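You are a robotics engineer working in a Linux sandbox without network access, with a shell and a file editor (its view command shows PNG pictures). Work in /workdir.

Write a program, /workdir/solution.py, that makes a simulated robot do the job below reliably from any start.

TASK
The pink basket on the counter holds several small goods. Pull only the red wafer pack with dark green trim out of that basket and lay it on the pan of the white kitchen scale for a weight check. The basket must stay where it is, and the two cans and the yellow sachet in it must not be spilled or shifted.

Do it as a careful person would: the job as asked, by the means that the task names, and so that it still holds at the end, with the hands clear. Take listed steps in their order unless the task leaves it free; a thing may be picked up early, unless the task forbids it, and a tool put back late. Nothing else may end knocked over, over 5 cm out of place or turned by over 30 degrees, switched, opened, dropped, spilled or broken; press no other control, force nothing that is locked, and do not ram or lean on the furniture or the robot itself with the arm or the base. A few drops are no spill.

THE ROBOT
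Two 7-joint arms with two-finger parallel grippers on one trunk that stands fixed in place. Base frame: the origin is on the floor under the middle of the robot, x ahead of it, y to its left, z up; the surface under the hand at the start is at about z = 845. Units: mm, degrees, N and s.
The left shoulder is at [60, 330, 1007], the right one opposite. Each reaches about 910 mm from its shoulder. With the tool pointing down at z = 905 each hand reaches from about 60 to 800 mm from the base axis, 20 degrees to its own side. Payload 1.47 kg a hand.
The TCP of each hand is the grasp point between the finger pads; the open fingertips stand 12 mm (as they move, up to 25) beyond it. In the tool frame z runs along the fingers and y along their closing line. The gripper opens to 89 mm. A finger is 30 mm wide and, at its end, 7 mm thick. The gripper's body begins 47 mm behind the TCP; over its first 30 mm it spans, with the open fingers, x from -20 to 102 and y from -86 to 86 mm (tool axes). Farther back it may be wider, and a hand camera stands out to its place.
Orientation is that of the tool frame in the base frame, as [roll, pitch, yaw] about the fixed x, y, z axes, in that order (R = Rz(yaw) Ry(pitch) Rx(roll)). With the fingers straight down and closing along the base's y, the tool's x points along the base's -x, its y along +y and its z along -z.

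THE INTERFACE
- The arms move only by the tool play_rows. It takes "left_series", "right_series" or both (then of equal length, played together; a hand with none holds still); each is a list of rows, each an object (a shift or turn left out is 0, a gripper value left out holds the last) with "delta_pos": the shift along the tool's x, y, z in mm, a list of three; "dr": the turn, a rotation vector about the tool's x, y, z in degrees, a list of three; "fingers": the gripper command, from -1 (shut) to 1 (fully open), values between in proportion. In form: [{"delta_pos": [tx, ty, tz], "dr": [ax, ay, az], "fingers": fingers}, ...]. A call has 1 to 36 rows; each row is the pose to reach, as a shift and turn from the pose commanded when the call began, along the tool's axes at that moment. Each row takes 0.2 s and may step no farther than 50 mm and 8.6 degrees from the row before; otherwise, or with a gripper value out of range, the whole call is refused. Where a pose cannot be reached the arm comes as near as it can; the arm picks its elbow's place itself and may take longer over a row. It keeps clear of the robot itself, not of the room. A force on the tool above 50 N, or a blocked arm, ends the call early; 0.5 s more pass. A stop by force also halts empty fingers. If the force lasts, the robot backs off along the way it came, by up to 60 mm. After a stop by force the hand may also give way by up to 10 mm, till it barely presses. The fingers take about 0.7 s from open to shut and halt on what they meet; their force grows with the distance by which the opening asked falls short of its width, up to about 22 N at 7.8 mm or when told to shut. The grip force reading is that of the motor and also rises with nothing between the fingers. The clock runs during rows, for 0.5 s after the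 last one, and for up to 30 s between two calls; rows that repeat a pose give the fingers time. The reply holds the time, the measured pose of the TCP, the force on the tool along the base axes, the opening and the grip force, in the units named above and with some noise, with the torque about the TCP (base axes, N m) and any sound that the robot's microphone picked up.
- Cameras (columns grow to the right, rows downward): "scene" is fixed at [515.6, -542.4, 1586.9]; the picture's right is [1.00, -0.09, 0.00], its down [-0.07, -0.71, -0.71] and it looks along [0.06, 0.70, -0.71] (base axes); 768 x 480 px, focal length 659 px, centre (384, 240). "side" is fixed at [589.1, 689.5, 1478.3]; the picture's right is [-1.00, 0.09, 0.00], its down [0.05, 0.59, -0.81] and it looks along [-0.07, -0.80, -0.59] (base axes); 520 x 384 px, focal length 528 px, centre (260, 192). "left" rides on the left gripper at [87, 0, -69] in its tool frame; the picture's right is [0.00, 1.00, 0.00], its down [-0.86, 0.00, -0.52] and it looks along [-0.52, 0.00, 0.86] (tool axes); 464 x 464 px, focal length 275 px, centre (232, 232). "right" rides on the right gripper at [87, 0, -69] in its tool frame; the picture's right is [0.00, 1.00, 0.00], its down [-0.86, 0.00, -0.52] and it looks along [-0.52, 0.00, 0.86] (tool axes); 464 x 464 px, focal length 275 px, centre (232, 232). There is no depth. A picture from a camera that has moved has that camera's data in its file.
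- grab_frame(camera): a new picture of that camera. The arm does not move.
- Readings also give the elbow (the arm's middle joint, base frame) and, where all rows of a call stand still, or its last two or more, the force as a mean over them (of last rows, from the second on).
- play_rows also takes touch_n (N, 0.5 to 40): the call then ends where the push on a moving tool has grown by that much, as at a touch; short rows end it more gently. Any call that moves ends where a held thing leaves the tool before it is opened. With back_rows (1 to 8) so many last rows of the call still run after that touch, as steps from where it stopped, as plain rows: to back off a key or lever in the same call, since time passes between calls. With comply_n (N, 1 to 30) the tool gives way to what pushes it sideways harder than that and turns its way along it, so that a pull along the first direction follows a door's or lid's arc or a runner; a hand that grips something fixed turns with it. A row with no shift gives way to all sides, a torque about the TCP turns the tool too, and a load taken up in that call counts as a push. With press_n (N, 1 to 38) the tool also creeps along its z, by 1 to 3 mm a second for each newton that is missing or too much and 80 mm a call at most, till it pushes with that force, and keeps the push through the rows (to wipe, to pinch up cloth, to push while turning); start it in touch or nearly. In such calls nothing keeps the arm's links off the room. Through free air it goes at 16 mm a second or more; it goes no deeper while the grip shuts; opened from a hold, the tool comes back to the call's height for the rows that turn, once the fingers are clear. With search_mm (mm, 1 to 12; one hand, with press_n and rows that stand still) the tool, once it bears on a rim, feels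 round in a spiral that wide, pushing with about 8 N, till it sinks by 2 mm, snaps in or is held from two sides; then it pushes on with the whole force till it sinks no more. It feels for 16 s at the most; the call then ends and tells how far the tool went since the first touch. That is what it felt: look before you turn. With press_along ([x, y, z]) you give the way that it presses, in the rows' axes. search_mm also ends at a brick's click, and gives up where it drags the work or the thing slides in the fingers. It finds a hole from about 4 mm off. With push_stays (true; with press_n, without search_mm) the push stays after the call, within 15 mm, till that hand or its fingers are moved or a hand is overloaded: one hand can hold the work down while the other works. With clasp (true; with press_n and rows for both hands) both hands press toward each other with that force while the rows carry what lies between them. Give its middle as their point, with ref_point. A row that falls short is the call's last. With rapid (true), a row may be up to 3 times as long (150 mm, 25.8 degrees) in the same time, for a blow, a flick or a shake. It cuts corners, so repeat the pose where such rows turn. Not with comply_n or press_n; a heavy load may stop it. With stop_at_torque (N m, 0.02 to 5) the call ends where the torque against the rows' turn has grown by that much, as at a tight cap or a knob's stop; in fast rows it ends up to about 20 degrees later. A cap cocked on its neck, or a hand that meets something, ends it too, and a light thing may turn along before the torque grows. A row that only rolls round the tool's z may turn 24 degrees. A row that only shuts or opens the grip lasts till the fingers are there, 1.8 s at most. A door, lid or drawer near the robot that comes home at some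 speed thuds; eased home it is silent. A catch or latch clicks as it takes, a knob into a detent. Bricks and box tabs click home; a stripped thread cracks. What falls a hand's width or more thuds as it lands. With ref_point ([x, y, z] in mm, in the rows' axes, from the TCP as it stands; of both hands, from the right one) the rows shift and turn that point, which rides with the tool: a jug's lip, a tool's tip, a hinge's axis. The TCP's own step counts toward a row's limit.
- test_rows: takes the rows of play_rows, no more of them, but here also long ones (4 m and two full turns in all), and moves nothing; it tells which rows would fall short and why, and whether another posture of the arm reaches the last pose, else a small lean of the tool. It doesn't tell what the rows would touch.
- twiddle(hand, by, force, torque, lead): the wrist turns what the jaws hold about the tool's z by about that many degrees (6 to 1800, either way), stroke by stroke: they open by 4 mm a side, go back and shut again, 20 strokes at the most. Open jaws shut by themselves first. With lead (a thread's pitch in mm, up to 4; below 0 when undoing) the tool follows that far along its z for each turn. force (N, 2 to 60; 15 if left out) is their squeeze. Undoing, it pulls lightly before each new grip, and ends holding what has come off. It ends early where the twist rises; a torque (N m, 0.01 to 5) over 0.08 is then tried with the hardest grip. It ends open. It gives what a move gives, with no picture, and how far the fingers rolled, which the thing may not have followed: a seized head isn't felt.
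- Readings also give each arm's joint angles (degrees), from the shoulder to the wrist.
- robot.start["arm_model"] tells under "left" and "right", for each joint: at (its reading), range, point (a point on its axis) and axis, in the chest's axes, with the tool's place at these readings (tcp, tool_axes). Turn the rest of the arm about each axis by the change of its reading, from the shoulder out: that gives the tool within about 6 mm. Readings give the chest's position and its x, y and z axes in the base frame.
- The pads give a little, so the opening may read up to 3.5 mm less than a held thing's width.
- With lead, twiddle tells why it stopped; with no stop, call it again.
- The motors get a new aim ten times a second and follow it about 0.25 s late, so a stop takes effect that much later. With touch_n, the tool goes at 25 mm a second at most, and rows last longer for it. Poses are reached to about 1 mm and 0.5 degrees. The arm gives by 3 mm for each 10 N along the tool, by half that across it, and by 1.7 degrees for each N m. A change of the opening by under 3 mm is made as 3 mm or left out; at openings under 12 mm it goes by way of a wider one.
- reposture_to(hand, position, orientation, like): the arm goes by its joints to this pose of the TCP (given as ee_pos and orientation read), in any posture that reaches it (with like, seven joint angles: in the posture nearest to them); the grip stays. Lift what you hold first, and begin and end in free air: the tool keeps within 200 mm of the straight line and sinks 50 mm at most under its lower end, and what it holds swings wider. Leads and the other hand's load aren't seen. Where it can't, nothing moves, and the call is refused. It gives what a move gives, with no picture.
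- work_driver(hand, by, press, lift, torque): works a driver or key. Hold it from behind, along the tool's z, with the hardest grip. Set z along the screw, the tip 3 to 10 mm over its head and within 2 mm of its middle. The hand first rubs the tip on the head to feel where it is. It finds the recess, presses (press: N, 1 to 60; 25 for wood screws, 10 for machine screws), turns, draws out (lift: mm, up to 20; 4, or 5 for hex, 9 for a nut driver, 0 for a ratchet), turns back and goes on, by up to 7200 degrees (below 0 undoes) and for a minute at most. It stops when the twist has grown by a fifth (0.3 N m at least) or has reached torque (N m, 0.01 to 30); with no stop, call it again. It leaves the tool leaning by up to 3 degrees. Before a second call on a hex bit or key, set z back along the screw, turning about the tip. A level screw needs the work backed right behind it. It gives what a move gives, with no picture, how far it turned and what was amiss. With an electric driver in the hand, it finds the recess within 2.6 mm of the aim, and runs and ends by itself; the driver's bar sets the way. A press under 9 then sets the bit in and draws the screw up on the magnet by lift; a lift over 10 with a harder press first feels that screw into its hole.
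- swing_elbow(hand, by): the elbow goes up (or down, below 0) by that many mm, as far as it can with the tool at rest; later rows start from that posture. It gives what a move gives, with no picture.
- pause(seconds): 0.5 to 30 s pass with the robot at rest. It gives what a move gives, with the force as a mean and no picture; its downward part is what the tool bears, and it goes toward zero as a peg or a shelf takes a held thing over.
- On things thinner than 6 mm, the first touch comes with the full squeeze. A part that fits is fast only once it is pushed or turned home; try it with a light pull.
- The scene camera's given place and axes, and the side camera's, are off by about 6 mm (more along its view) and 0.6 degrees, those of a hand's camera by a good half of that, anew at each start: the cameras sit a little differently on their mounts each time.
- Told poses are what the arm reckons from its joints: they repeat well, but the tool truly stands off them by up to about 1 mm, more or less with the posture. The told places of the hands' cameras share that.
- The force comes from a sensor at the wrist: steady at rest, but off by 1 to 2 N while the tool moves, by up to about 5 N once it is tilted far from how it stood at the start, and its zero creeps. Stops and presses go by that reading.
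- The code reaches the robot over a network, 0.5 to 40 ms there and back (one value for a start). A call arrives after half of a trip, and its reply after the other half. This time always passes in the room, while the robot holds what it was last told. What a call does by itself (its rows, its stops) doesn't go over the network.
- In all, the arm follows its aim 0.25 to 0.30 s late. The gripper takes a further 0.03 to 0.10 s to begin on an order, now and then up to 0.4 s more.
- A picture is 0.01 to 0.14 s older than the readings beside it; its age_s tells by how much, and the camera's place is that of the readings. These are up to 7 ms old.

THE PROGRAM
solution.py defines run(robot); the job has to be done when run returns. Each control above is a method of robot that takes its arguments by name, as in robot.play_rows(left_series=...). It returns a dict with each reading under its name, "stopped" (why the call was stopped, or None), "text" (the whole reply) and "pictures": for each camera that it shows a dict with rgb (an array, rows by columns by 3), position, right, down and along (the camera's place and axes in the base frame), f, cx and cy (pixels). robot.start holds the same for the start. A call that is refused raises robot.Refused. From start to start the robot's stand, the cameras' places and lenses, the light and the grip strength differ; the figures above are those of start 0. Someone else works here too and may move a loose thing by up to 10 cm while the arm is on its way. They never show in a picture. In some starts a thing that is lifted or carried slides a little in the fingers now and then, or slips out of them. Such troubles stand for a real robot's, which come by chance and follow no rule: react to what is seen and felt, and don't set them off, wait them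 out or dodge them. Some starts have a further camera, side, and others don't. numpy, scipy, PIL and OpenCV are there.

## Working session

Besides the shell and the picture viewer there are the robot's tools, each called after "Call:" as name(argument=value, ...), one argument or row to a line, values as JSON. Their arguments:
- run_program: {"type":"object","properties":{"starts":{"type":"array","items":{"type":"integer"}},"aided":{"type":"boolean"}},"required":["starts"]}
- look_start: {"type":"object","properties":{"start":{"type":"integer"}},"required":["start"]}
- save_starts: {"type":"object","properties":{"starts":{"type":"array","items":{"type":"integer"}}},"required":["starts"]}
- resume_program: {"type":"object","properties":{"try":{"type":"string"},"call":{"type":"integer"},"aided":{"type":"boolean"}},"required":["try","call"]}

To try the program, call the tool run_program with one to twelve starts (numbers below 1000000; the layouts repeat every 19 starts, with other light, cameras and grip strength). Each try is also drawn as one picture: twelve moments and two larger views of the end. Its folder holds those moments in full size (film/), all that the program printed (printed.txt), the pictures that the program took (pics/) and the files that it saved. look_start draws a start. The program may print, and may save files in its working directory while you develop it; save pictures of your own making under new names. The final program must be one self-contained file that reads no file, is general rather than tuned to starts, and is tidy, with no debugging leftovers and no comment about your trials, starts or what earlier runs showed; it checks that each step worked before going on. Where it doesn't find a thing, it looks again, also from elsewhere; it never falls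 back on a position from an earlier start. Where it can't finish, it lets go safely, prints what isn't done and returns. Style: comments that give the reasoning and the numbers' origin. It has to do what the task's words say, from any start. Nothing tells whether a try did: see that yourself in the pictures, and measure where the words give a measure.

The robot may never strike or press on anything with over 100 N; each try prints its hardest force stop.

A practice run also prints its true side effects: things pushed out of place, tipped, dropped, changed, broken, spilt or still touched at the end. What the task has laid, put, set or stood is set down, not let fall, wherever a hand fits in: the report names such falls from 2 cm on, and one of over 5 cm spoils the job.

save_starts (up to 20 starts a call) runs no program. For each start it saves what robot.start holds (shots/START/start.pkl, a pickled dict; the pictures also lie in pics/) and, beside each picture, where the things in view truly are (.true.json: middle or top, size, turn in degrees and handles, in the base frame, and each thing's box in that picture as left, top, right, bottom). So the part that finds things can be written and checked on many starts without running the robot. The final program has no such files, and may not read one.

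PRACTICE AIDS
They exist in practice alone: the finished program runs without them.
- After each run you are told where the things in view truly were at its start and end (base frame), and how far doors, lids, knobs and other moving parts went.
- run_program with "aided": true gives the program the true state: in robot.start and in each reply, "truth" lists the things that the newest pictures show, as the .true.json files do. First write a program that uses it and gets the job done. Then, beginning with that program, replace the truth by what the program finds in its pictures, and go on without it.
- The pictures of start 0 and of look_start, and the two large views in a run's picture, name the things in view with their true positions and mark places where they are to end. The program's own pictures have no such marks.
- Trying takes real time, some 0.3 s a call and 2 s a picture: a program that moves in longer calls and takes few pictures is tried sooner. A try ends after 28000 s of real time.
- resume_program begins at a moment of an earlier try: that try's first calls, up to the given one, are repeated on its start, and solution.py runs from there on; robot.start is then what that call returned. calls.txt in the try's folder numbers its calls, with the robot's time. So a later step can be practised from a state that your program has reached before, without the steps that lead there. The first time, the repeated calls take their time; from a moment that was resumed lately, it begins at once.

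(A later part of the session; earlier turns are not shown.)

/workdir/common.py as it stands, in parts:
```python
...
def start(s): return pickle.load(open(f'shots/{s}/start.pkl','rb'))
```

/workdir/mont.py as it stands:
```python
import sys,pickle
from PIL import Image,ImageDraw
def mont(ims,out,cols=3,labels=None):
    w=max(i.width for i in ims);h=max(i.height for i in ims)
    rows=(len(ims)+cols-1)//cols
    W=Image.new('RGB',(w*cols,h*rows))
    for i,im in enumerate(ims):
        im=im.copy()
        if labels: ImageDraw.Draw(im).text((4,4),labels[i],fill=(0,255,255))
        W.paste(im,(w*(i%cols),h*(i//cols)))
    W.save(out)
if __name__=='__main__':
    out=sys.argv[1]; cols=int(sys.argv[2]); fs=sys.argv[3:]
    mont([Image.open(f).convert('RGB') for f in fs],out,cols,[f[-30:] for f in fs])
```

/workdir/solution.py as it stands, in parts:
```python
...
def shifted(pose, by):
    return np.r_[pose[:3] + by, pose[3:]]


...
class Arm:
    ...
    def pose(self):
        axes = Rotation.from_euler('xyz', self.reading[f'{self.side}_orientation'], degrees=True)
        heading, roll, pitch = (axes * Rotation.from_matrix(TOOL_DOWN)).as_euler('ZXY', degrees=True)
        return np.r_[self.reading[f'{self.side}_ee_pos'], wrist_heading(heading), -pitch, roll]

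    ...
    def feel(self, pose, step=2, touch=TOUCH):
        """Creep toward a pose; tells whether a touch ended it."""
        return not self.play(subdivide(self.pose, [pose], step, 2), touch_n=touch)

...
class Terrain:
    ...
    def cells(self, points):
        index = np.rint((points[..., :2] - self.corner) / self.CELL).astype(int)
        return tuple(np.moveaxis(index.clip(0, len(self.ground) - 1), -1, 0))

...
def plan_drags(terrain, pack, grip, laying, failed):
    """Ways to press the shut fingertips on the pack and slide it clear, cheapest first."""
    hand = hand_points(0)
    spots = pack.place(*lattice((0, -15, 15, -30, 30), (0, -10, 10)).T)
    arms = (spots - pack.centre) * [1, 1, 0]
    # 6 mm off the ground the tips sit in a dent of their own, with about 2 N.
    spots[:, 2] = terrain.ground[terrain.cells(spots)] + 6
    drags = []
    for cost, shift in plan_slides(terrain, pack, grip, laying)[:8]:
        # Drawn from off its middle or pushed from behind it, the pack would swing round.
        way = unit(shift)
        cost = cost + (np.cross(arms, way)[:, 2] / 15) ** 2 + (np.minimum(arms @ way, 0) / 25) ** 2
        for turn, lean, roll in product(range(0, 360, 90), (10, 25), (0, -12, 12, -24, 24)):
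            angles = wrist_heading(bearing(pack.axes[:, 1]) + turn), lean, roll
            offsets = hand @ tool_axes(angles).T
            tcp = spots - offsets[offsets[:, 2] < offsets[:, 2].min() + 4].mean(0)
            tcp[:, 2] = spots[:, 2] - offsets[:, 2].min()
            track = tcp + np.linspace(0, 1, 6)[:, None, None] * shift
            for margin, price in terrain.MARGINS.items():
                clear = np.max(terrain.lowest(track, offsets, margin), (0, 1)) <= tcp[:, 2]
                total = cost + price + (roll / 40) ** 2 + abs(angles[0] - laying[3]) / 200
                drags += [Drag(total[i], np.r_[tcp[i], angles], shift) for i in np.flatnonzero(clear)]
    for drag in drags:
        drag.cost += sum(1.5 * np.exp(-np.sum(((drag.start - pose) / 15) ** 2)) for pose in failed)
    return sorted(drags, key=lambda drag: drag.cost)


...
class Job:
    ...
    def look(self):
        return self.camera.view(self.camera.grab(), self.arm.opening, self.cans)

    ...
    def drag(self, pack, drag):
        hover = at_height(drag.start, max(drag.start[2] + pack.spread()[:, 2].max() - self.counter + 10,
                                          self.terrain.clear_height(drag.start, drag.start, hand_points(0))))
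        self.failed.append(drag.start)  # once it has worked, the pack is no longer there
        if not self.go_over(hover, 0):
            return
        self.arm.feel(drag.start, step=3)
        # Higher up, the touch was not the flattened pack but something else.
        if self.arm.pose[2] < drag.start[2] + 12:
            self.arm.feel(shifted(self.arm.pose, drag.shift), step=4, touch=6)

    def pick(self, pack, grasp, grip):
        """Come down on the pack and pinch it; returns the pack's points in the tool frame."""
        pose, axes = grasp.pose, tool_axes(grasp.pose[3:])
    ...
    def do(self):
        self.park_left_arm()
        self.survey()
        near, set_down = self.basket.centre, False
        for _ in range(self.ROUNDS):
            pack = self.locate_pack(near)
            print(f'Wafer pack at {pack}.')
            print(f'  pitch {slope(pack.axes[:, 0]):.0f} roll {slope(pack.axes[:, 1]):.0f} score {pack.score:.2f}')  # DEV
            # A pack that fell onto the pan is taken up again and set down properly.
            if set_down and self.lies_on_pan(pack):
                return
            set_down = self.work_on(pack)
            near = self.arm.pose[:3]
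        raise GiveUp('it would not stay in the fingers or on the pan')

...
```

Call:
resume_program(
  try="007_start22",
  call=32,
)

```text
start 22: the program ran to its end; ended at 99 s after 66 calls; force stops 0; side effects: none; picture: runs/019_start22/film.png
truly, at the start (base frame, mm): wafer pack middle [505.0, 68.0, 859.0], turned -90.0 degrees; kitchen scale pan top [773.0, 0.0, 863.0], turned -90.0 degrees; liver spread can middle [455.0, 160.0, 867.0], turned -90.0 degrees; mango drink sachet middle [505.0, -38.0, 853.0], turned -90.0 degrees; meat loaf can middle [560.0, 163.0, 891.0], turned -90.0 degrees; pink basket middle [505.0, 50.0, 879.0], turned -90.0 degrees; soy sauce cap middle [680.0, -265.0, 1033.0], turned -160.0 degrees; fish sauce cap middle [690.0, -180.0, 1011.0], turned -50.0 degrees; refill bottle cap middle [700.0, 275.0, 1033.0], turned -90.0 degrees; soy sauce bottle middle [680.0, -265.0, 942.0], turned -160.0 degrees; fish sauce bottle middle [690.0, -180.0, 930.0], turned -50.0 degrees; soy sauce cap middle [695.0, -350.0, 1033.0], turned 70.0 degrees; kitchen scale tare button middle [669.0, -55.0, 864.0], slid to -0.0 (shut 0.0, open 2.0); soy sauce cap middle [685.0, -430.0, 1033.0], turned 25.0 degrees; soy sauce bottle middle [695.0, -350.0, 942.0], turned 70.0 degrees; empty refill bottle middle [700.0, 275.0, 942.0], turned -90.0 degrees
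truly, at the end (base frame, mm): wafer pack middle [778.0, 1.0, 873.0]; kitchen scale pan top [773.0, 0.0, 863.0], turned -90.0 degrees; liver spread can middle [455.0, 160.0, 867.0], turned -90.0 degrees; mango drink sachet middle [505.0, -38.0, 853.0], turned -90.0 degrees; meat loaf can middle [560.0, 163.0, 891.0], turned -90.0 degrees; pink basket middle [505.0, 50.0, 879.0], turned -90.0 degrees; fish sauce cap middle [690.0, -180.0, 1011.0], turned -50.0 degrees; kitchen scale tare button middle [669.0, -55.0, 864.0], slid to -0.0 (shut 0.0, open 2.0); kitchen scale middle [755.0, 0.0, 854.0], turned -90.0 degrees; fish sauce bottle middle [690.0, -180.0, 930.0], turned -50.0 degrees; rice scoop middle [770.0, 160.0, 866.0], turned 2.0 degrees; refill bottle cap middle [700.0, 275.0, 1033.0], turned -90.0 degrees; soy sauce cap middle [680.0, -265.0, 1033.0], turned -160.0 degrees; sponge middle [860.0, -135.0, 861.0], turned 0.0 degrees; empty refill bottle middle [700.0, 275.0, 942.0], turned -90.0 degrees; soy sauce bottle middle [680.0, -265.0, 942.0], turned -160.0 degrees
truly, parts that move: kitchen scale tare button slides from 0 (shut) to 2 (open) mm: -0 at the start, -0 to -0 on the way, -0 at the end; left counter cupboard door turns from 0 (shut) to 108 (open) degrees: 0 at the start, 0 to 0 on the way, 0 at the end
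Scores: basket 0.81 scale 0.69 cans [0.85, 0.84] sachet 0.70
Basket at [506.0, 49.0, 913.0], turned 90 degrees; scale at [756.0, -1.0, 863.0], turned -0 degrees.
Wafer pack at [656.0, 28.0, 886.0], turned -146 degrees.
  pitch 22 roll -17 score 0.59
  grasp (1.6, [661.0, 28.0, 897.0, 19.0, 10.0, 10.0], 80)
  recheck [-0.6 -0.3  0.3] turn 2 score 0.56
  recheck [ 0.4 -1.2 -0.3] turn 2 score 0.46
  touched True height 896.6 planned 897.5
  held? area 7352 shift 0 match 0.89
  held? area 6852 shift 2 match 0.83
Wafer pack at [779.0, -1.0, 876.0], turned 1 degrees.
  pitch 4 roll 3 score 0.56
Done: the wafer pack lies on the pan of the scale.
```

Call:
resume_program(
  try="007_start16",
  call=32,
)

```text
start 16: the program ran to its end; ended at 232 s after 132 calls; force stops 0; side effects: none; picture: runs/020_start16/film.png
truly, at the start (base frame, mm): wafer pack middle [505.0, 18.0, 859.0], turned -90.0 degrees; kitchen scale pan top [773.0, -50.0, 863.0], turned -90.0 degrees; liver spread can middle [455.0, 110.0, 867.0], turned -90.0 degrees; mango drink sachet middle [505.0, -88.0, 853.0], turned -90.0 degrees; meat loaf can middle [560.0, 113.0, 891.0], turned -90.0 degrees; pink basket middle [505.0, 0.0, 879.0], turned -90.0 degrees; soy sauce cap middle [680.0, -315.0, 1033.0], turned -160.0 degrees; fish sauce cap middle [690.0, -230.0, 1011.0], turned -50.0 degrees; soy sauce bottle middle [680.0, -315.0, 942.0], turned -160.0 degrees; fish sauce bottle middle [690.0, -230.0, 930.0], turned -50.0 degrees; soy sauce cap middle [695.0, -400.0, 1033.0], turned 70.0 degrees; refill bottle cap middle [700.0, 225.0, 1033.0], turned -90.0 degrees; kitchen scale tare button middle [669.0, -105.0, 864.0], slid to -0.0 (shut 0.0, open 2.0);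 soy sauce bottle middle [695.0, -400.0, 942.0], turned 70.0 degrees; soy sauce cap middle [685.0, -480.0, 1033.0], turned 25.0 degrees; empty refill bottle middle [700.0, 225.0, 942.0], turned -90.0 degrees
truly, at the end (base frame, mm): wafer pack middle [770.0, -46.0, 871.0]; kitchen scale pan top [773.0, -50.0, 863.0], turned -90.0 degrees; liver spread can middle [455.0, 110.0, 867.0], turned -90.0 degrees; mango drink sachet middle [505.0, -88.0, 853.0], turned -91.0 degrees; meat loaf can middle [560.0, 113.0, 891.0], turned -90.0 degrees; pink basket middle [505.0, 0.0, 879.0], turned -90.0 degrees; fish sauce cap middle [690.0, -230.0, 1011.0], turned -50.0 degrees; kitchen scale tare button middle [669.0, -105.0, 864.0], slid to -0.0 (shut 0.0, open 2.0); kitchen scale middle [755.0, -50.0, 854.0], turned -90.0 degrees; fish sauce bottle middle [690.0, -230.0, 930.0], turned -50.0 degrees; refill bottle cap middle [700.0, 225.0, 1033.0], turned -90.0 degrees; rice scoop middle [770.0, 110.0, 866.0], turned 2.0 degrees; soy sauce cap middle [680.0, -315.0, 1033.0], turned -160.0 degrees; empty refill bottle middle [700.0, 225.0, 942.0], turned -90.0 degrees; sponge middle [860.0, -185.0, 861.0], turned 0.0 degrees; soy sauce bottle middle [680.0, -315.0, 942.0], turned -160.0 degrees
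truly, parts that move: kitchen scale tare button slides from 0 (shut) to 2 (open) mm: -0 at the start, -0 to -0 on the way, -0 at the end; left counter cupboard door turns from 0 (shut) to 108 (open) degrees: 0 at the start, 0 to 0 on the way, 0 at the end
Scores: basket 0.81 scale 0.76 cans [0.83, 0.84] sachet 0.71
Basket at [504.0, 2.0, 915.0], turned 90 degrees; scale at [754.0, -47.0, 865.0], turned -0 degrees.
Wafer pack at [579.0, -6.0, 881.0], turned -143 degrees.
  pitch -41 roll 18 score 0.76
  grasp (4.2, [566.0, -11.0, 883.0, 192.0, -10.0, 10.0], 80)
  drag (1.3, [566.0, -4.0, 883.0, 20.0, 10.0, 0.0], [-39.0, 39.0, 0.0])
Sliding the pack to where the fingers fit round it.
Wafer pack at [576.0, -2.0, 867.0], turned 47 degrees.
  pitch 23 roll -20 score 0.75
  grasp (7.9, [559.0, -16.0, 881.0, -150.0, 0.0, 10.0], 72)
  drag (1.7, [564.0, -1.0, 886.0, -52.0, 25.0, 24.0], [-48.0, 27.0, 0.0])
Sliding the pack to where the fingers fit round it.
Wafer pack at [574.0, 2.0, 867.0], turned 53 degrees.
  pitch 19 roll -22 score 0.82
  grasp (9.5, [559.0, -14.0, 881.0, -151.0, 0.0, 10.0], 80)
  drag (1.3, [567.0, 8.0, 883.0, 45.0, 10.0, 0.0], [-39.0, 22.0, 0.0])
Sliding the pack to where the fingers fit round it.
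Wafer pack at [571.0, 8.0, 861.0], turned -116 degrees.
  pitch -9 roll 17 score 0.87
  grasp None
  drag (1.2, [565.0, 8.0, 884.0, -28.0, 10.0, 12.0], [-30.0, 17.0, 0.0])
Sliding the pack to where the fingers fit round it.
Wafer pack at [568.0, 12.0, 860.0], turned -111 degrees.
  pitch -5 roll 10 score 0.88
  grasp None
  drag (1.3, [559.0, 16.0, 885.0, 68.0, 25.0, 0.0], [-30.0, 17.0, 0.0])
Sliding the pack to where the fingers fit round it.
Wafer pack at [540.0, 28.0, 860.0], turned -116 degrees.
  pitch -3 roll 4 score 0.88
  grasp (0.9, [538.0, 23.0, 881.0, 64.0, 20.0, 0.0], 72)
  recheck [-0.2 -0.3 -0. ] turn 1 score 0.93
  recheck [-1.2  0.5 -0.1] turn 1 score 0.82
  touched True height 878.6 planned 880.9
  held? area 7050 shift 0 match 0.96
  held? area 7305 shift 0 match 0.99
Wafer pack at [770.0, -45.0, 873.0], turned -1 degrees.
  pitch 2 roll -2 score 0.59
Done: the wafer pack lies on the pan of the scale.
```

```bash
cd /workdir && python3 - <<'E'
s=open('solution.py').read()
a="""        self.arm.feel(drag.start, step=3)
        # Higher up, the touch was not the flattened pack but something else.
        if self.arm.pose[2] < drag.start[2] + 12:
            self.arm.feel(shifted(self.arm.pose, drag.shift), step=4, touch=6)
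"""
b="""        self.arm.feel(drag.start, step=3)
        print('  down', (self.arm.pose - drag.start)[:3].round(1), self.arm.reading['right_force'], bool(self.arm.reading['stopped'])); self.look()  # DEV
        # Higher up, the touch was not the flattened pack but something else.
        if self.arm.pose[2] < drag.start[2] + 12:
            self.arm.feel(shifted(self.arm.pose, drag.shift), step=4, touch=6)
            print('  slid', (self.arm.pose - drag.start)[:3].round(1), self.arm.reading['right_force'], bool(self.arm.reading['stopped'])); self.look()  # DEV
"""
assert a in s
open('solution.py','w').write(s.replace(a,b))
E
```

```text
(no output)
```

Call:
resume_program(
  try="007_start16",
  call=32,
)

```text
start 16: the program ran to its end; ended at 227 s after 141 calls; force stops 0; side effects: none; picture: runs/021_start16/film.png
truly, at the start (base frame, mm): wafer pack middle [505.0, 18.0, 859.0], turned -90.0 degrees; kitchen scale pan top [773.0, -50.0, 863.0], turned -90.0 degrees; liver spread can middle [455.0, 110.0, 867.0], turned -90.0 degrees; mango drink sachet middle [505.0, -88.0, 853.0], turned -90.0 degrees; meat loaf can middle [560.0, 113.0, 891.0], turned -90.0 degrees; pink basket middle [505.0, 0.0, 879.0], turned -90.0 degrees; soy sauce cap middle [680.0, -315.0, 1033.0], turned -160.0 degrees; fish sauce cap middle [690.0, -230.0, 1011.0], turned -50.0 degrees; soy sauce bottle middle [680.0, -315.0, 942.0], turned -160.0 degrees; fish sauce bottle middle [690.0, -230.0, 930.0], turned -50.0 degrees; soy sauce cap middle [695.0, -400.0, 1033.0], turned 70.0 degrees; refill bottle cap middle [700.0, 225.0, 1033.0], turned -90.0 degrees; kitchen scale tare button middle [669.0, -105.0, 864.0], slid to -0.0 (shut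 0.0, open 2.0); soy sauce bottle middle [695.0, -400.0, 942.0], turned 70.0 degrees; soy sauce cap middle [685.0, -480.0, 1033.0], turned 25.0 degrees; empty refill bottle middle [700.0, 225.0, 942.0], turned -90.0 degrees
truly, at the end (base frame, mm): wafer pack middle [769.0, -44.0, 871.0]; kitchen scale pan top [773.0, -50.0, 863.0], turned -90.0 degrees; liver spread can middle [455.0, 110.0, 867.0], turned -90.0 degrees; mango drink sachet middle [505.0, -88.0, 853.0], turned -90.0 degrees; meat loaf can middle [560.0, 113.0, 891.0], turned -90.0 degrees; pink basket middle [505.0, 0.0, 879.0], turned -90.0 degrees; fish sauce cap middle [690.0, -230.0, 1011.0], turned -50.0 degrees; kitchen scale tare button middle [669.0, -105.0, 864.0], slid to -0.0 (shut 0.0, open 2.0); kitchen scale middle [755.0, -50.0, 854.0], turned -90.0 degrees; fish sauce bottle middle [690.0, -230.0, 930.0], turned -50.0 degrees; refill bottle cap middle [700.0, 225.0, 1033.0], turned -90.0 degrees; rice scoop middle [770.0, 110.0, 866.0], turned 2.0 degrees; soy sauce cap middle [680.0, -315.0, 1033.0], turned -160.0 degrees; empty refill bottle middle [700.0, 225.0, 942.0], turned -90.0 degrees; sponge middle [860.0, -185.0, 861.0], turned 0.0 degrees; soy sauce bottle middle [680.0, -315.0, 942.0], turned -160.0 degrees
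truly, parts that move: kitchen scale tare button slides from 0 (shut) to 2 (open) mm: -0 at the start, -0 to -0 on the way, -0 at the end; left counter cupboard door turns from 0 (shut) to 108 (open) degrees: 0 at the start, 0 to 0 on the way, 0 at the end
Scores: basket 0.81 scale 0.76 cans [0.82, 0.84] sachet 0.71
Basket at [504.0, 2.0, 915.0], turned 90 degrees; scale at [754.0, -47.0, 865.0], turned -0 degrees.
Wafer pack at [579.0, -6.0, 882.0], turned 37 degrees.
  pitch 41 roll -18 score 0.76
  grasp (4.2, [566.0, -11.0, 883.0, 193.0, -10.0, 10.0], 80)
  drag (1.3, [566.0, -4.0, 883.0, 21.0, 10.0, 0.0], [-56.0, 32.0, 0.0])
Sliding the pack to where the fingers fit round it.
  down [-0.7  0.1 -0.4] [-0.6, 0.2, 1.4] False
  slid [-56.7  32.4  -0.1] [-0.1, -0.1, -0.1] False
Wafer pack at [575.0, -2.0, 867.0], turned 47 degrees.
  pitch 24 roll -24 score 0.78
  grasp (7.3, [558.0, -16.0, 881.0, -152.0, 0.0, 10.0], 80)
  drag (1.7, [564.0, -1.0, 886.0, -54.0, 25.0, 24.0], [-39.0, 39.0, 0.0])
Sliding the pack to where the fingers fit round it.
  down [0.2 0.8 0.5] [-1.4, -0.5, 1.2] False
  slid [-39.2  39.7  -0.1] [-1.3, -0.4, 0.4] False
Wafer pack at [574.0, 3.0, 867.0], turned 53 degrees.
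  pitch 18 roll -21 score 0.81
  grasp (10.1, [551.0, -21.0, 881.0, 31.0, 40.0, 0.0], 80)
  drag (1.3, [567.0, 9.0, 883.0, 47.0, 10.0, 0.0], [-39.0, 22.0, 0.0])
Sliding the pack to where the fingers fit round it.
  down [-0.2 -0.4  0.3] [-0.5, -0.4, 0.9] False
  slid [-38.2  23.1  -0. ] [-0.4, -0.2, -0.4] False
Wafer pack at [572.0, 8.0, 862.0], turned 62 degrees.
  pitch 10 roll -18 score 0.87
  grasp None
  drag (1.3, [565.0, 8.0, 884.0, -31.0, 10.0, 12.0], [-39.0, 22.0, 0.0])
Sliding the pack to where the fingers fit round it.
  down [-0.1 -0.4  0.4] [-0.3, -0.2, 0.7] False
  slid [-38.1  22.4  -0.2] [-0.4, -0.4, -0.6] False
Wafer pack at [568.0, 12.0, 859.0], turned -112 degrees.
  pitch -5 roll 10 score 0.88
  grasp None
  drag (1.3, [559.0, 16.0, 885.0, 67.0, 25.0, 0.0], [-30.0, 17.0, 0.0])
Sliding the pack to where the fingers fit round it.
  down [-0.3 -0.2  1. ] [-0.3, -0.1, -0.7] False
  slid [-30.1  17.2   0.8] [-0.1, -0.1, -0.6] False
Wafer pack at [540.0, 28.0, 861.0], turned 65 degrees.
  pitch 3 roll -4 score 0.88
  grasp (0.9, [537.0, 23.0, 881.0, 65.0, 20.0, 0.0], 72)
  recheck [-0.2  0.3 -0. ] turn 1 score 0.91
  recheck [-1.   0.9 -0.1] turn 1 score 0.81
  touched True height 878.5 planned 881.1
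  held? area 6910 shift 0 match 0.98
  held? area 6708 shift 0 match 0.98
Wafer pack at [769.0, -42.0, 874.0], turned 1 degrees.
  pitch 2 roll -2 score 0.58
Done: the wafer pack lies on the pan of the scale.
```

```bash
cd /workdir && python3 - <<'E'
import glob
from PIL import Image
from mont import mont
fs=sorted(glob.glob('runs/021_start16/pics/*_right.png'))
fs=[fs[i] for i in (6,7,10,11,14,15,18,19,22,23)]
mont([Image.open(f).convert('RGB').crop((82,120,382,420)) for f in fs],'/tmp/vr.png',4,[f[-13:] for f in fs])
E
```

```text
(no output)
```

View /tmp/vr.png

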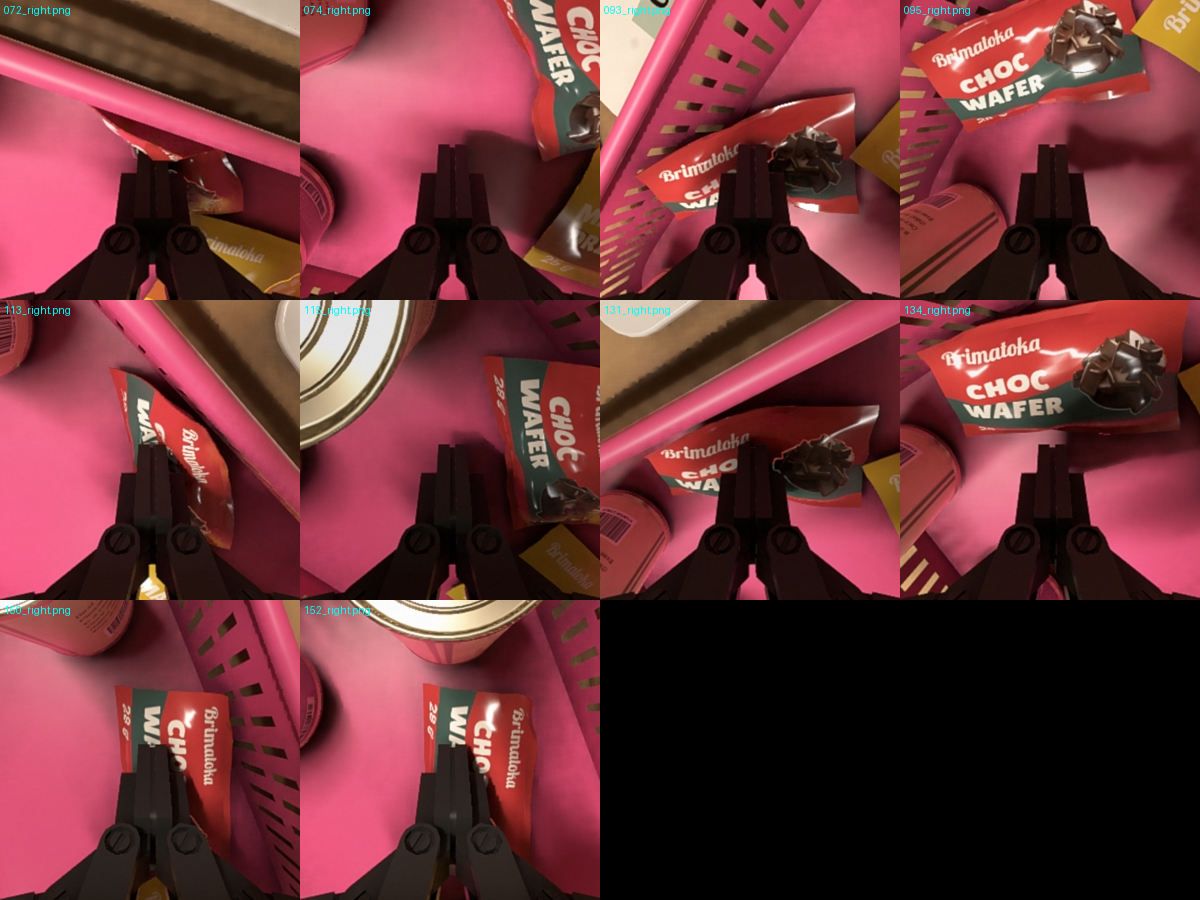

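```bash
cd /workdir && python3 - <<'E'
s=open('solution.py').read()
a="""    # 6 mm off the ground the tips sit in a dent of their own, with about 2 N.
    spots[:, 2] = terrain.ground[terrain.cells(spots)] + 6
"""
b="""    # Pressed nearly to the ground, the tips sit in a dent of their own and do not skid.
    spots[:, 2] = terrain.ground[terrain.cells(spots)] + 2
"""
assert a in s
s=s.replace(a,b).replace("self.arm.feel(drag.start, step=3)","self.arm.feel(drag.start, step=2, touch=3)").replace("step=4, touch=6)","step=4, touch=4)")
open('solution.py','w').write(s)
E
```

```text
(no output)
```

Call:
resume_program(
  try="007_start16",
  call=32,
)

```text
start 16: the program ran to its end; ended at 245 s after 145 calls; force stops 0; side effects: none; picture: runs/022_start16/film.png
truly, at the start (base frame, mm): wafer pack middle [505.0, 18.0, 859.0], turned -90.0 degrees; kitchen scale pan top [773.0, -50.0, 863.0], turned -90.0 degrees; liver spread can middle [455.0, 110.0, 867.0], turned -90.0 degrees; mango drink sachet middle [505.0, -88.0, 853.0], turned -90.0 degrees; meat loaf can middle [560.0, 113.0, 891.0], turned -90.0 degrees; pink basket middle [505.0, 0.0, 879.0], turned -90.0 degrees; soy sauce cap middle [680.0, -315.0, 1033.0], turned -160.0 degrees; fish sauce cap middle [690.0, -230.0, 1011.0], turned -50.0 degrees; soy sauce bottle middle [680.0, -315.0, 942.0], turned -160.0 degrees; fish sauce bottle middle [690.0, -230.0, 930.0], turned -50.0 degrees; soy sauce cap middle [695.0, -400.0, 1033.0], turned 70.0 degrees; refill bottle cap middle [700.0, 225.0, 1033.0], turned -90.0 degrees; kitchen scale tare button middle [669.0, -105.0, 864.0], slid to -0.0 (shut 0.0, open 2.0); soy sauce bottle middle [695.0, -400.0, 942.0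], turned 70.0 degrees; soy sauce cap middle [685.0, -480.0, 1033.0], turned 25.0 degrees; empty refill bottle middle [700.0, 225.0, 942.0], turned -90.0 degrees
truly, at the end (base frame, mm): wafer pack middle [769.0, -49.0, 872.0]; kitchen scale pan top [773.0, -50.0, 863.0], turned -90.0 degrees; liver spread can middle [455.0, 110.0, 867.0], turned -90.0 degrees; mango drink sachet middle [501.0, -84.0, 853.0], turned -83.0 degrees; meat loaf can middle [560.0, 113.0, 891.0], turned -90.0 degrees; pink basket middle [505.0, 0.0, 879.0], turned -90.0 degrees; fish sauce cap middle [690.0, -230.0, 1011.0], turned -50.0 degrees; kitchen scale tare button middle [669.0, -105.0, 864.0], slid to -0.0 (shut 0.0, open 2.0); kitchen scale middle [755.0, -50.0, 854.0], turned -90.0 degrees; fish sauce bottle middle [690.0, -230.0, 930.0], turned -50.0 degrees; refill bottle cap middle [700.0, 225.0, 1033.0], turned -90.0 degrees; rice scoop middle [770.0, 110.0, 866.0], turned 2.0 degrees; soy sauce cap middle [680.0, -315.0, 1033.0], turned -160.0 degrees; empty refill bottle middle [700.0, 225.0, 942.0], turned -90.0 degrees; soy sauce bottle middle [680.0, -315.0, 942.0], turned -160.0 degrees; sponge middle [860.0, -185.0, 861.0], turned 0.0 degrees
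truly, parts that move: kitchen scale tare button slides from 0 (shut) to 2 (open) mm: -0 at the start, -0 to -0 on the way, -0 at the end; left counter cupboard door turns from 0 (shut) to 108 (open) degrees: 0 at the start, 0 to 0 on the way, 0 at the end
Scores: basket 0.81 scale 0.76 cans [0.82, 0.84] sachet 0.71
Basket at [504.0, 2.0, 915.0], turned 90 degrees; scale at [754.0, -47.0, 865.0], turned -0 degrees.
Wafer pack at [579.0, -6.0, 882.0], turned -143 degrees.
  pitch -41 roll 18 score 0.76
  grasp (4.2, [566.0, -11.0, 883.0, 192.0, -10.0, 10.0], 80)
  drag (1.4, [566.0, -4.0, 879.0, 20.0, 10.0, 0.0], [-56.0, 32.0, 0.0])
Sliding the pack to where the fingers fit round it.
  down [-0.4 -0.3  0.5] [-0.2, 0.2, 2.2] False
  slid [-56.1  31.9  -0.1] [-0.4, -0.1, -0.5] False
Wafer pack at [575.0, -3.0, 865.0], turned 47 degrees.
  pitch 24 roll -29 score 0.76
  grasp (6.9, [564.0, -11.0, 881.0, -156.0, 0.0, 10.0], 72)
  drag (1.9, [565.0, -1.0, 882.0, -58.0, 25.0, 24.0], [-56.0, 32.0, 0.0])
Sliding the pack to where the fingers fit round it.
  down [-0.2 -0.   0.9] [-1.1, -0.3, 1.7] False
  slid [-56.2  33.5   0.4] [-1.4, -0.3, 0.4] False
Wafer pack at [574.0, -1.0, 866.0], turned 50 degrees.
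  pitch 23 roll -25 score 0.81
  grasp (7.0, [559.0, -16.0, 882.0, -149.0, 0.0, 10.0], 72)
  drag (1.6, [568.0, 6.0, 879.0, 39.0, 10.0, 0.0], [-30.0, 17.0, 0.0])
Sliding the pack to where the fingers fit round it.
  down [0.2 0.2 1.1] [-0.5, -0.7, 1.4] False
  slid [-30.8  17.4   0.8] [-0.3, -0.5, -0.6] False
Wafer pack at [574.0, 3.0, 863.0], turned 55 degrees.
  pitch 16 roll -29 score 0.80
  grasp (11.1, [551.0, -21.0, 881.0, 30.0, 40.0, 0.0], 80)
  drag (1.7, [563.0, 10.0, 880.0, 136.0, 10.0, -12.0], [-39.0, 22.0, 0.0])
Sliding the pack to where the fingers fit round it.
  down [0.3 0.1 0.2] [0.6, -0.1, 0.6] False
  slid [-38.4  22.2   0.2] [0.1, -0.5, -0.8] False
Wafer pack at [554.0, 20.0, 860.0], turned 72 degrees.
  pitch 6 roll -12 score 0.90
  grasp (5.0, [546.0, 3.0, 883.0, 71.0, 10.0, -10.0], 72)
  drag (1.0, [557.0, 16.0, 880.0, -19.0, 10.0, 12.0], [-18.0, 18.0, 0.0])
Sliding the pack to where the fingers fit round it.
  down [0.3 0.9 1. ] [-0.7, 0.1, 1.0] False
  slid [-18.   18.9   0.4] [0.0, -0.1, 0.3] False
Wafer pack at [540.0, 38.0, 857.0], turned 71 degrees.
  pitch 3 roll -8 score 0.87
  grasp (1.2, [535.0, 25.0, 881.0, 70.0, 20.0, 0.0], 72)
  recheck [-1.5 -1.1 -0.2] turn 0 score 0.90
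  recheck [-0.2  0.1 -0. ] turn 0 score 0.85
  touched True height 878.7 planned 881.1
  held? area 10243 shift 0 match 0.93
  held? area 9683 shift 1 match 0.96
Wafer pack at [769.0, -48.0, 875.0], turned 5 degrees.
  pitch -2 roll 0 score 0.62
Done: the wafer pack lies on the pan of the scale.
```

```bash
cd /workdir && python3 - <<'E'
import glob
from PIL import Image
from mont import mont
fs=sorted(glob.glob('runs/022_start16/pics/*_right.png'))
fs=[fs[i] for i in (4,6,7,8,10,11,12,14,15,16,18,19,20,22,23,24,26,27)]
mont([Image.open(f).convert('RGB').crop((62,60,422,420)).resize((280,280)) for f in fs],'/tmp/vr.png',6,[f[-13:] for f in fs])
E
```

```text
(no output)
```

View /tmp/vr.png

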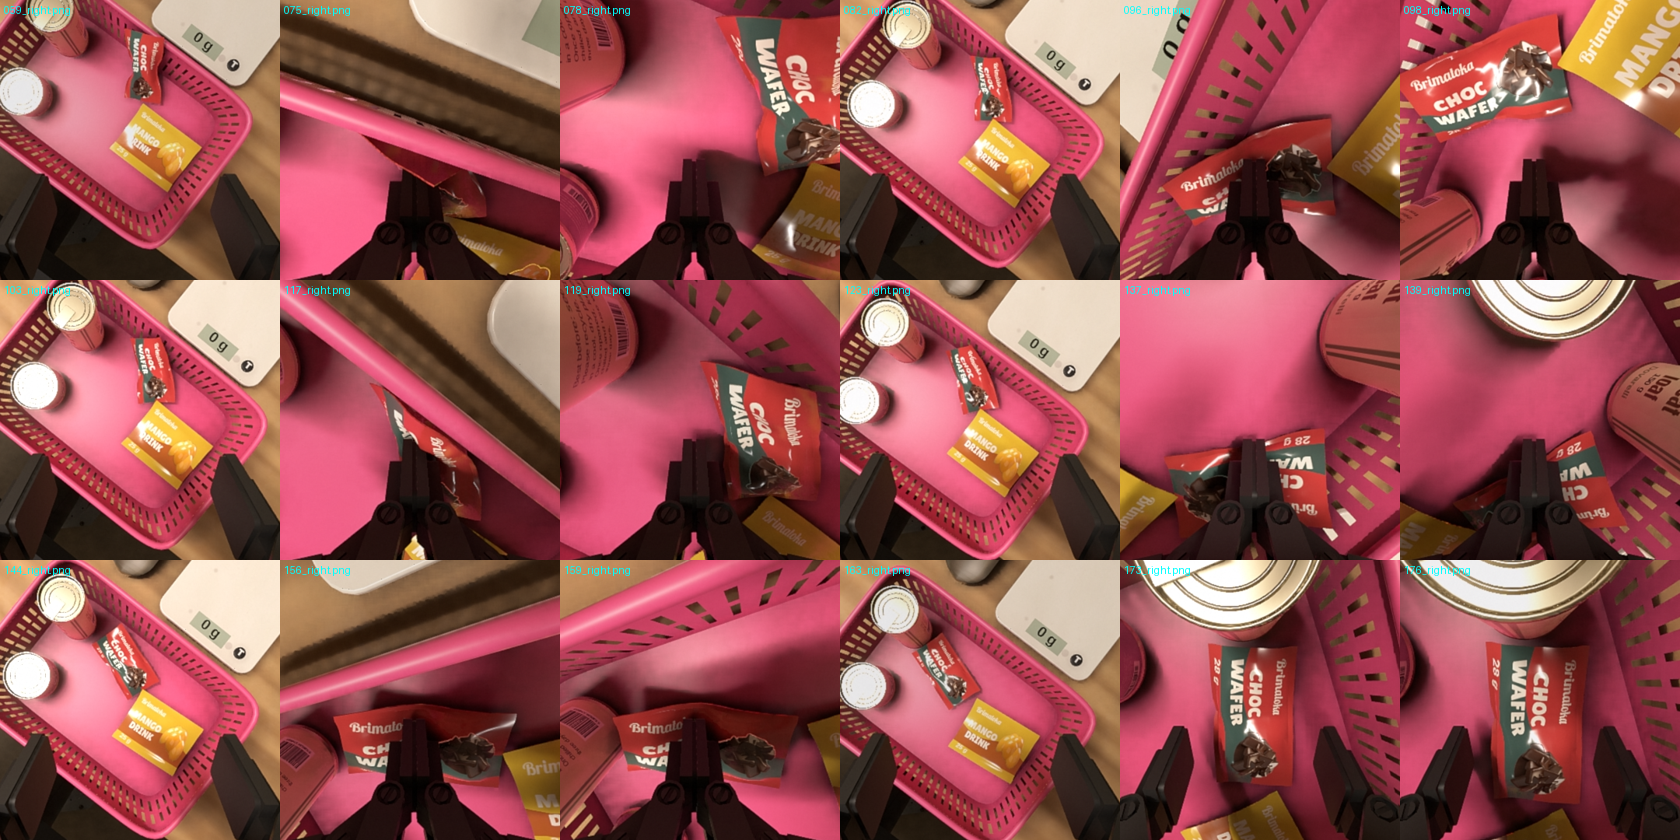

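```bash
cd /workdir && python3 - <<'E'
s=open('solution.py').read()
a="""    # Pressed nearly to the ground, the tips sit in a dent of their own and do not skid.
    spots[:, 2] = terrain.ground[terrain.cells(spots)] + 2
"""
b="""    # 5 mm off the ground the tips sit in a dent of their own, with 1 to 2 N.
    spots[:, 2] = terrain.ground[terrain.cells(spots)] + 5
"""
assert a in s
s=s.replace(a,b)
import re
s=''.join(l for l in s.splitlines(True) if not (l.rstrip().endswith('# DEV') and ("print('  down'" in l or "print('  slid'" in l or "Scores:" in l or "pitch {slope" in l)))
open('solution.py','w').write(s)
E
grep -c DEV solution.py
```

```text
7
```

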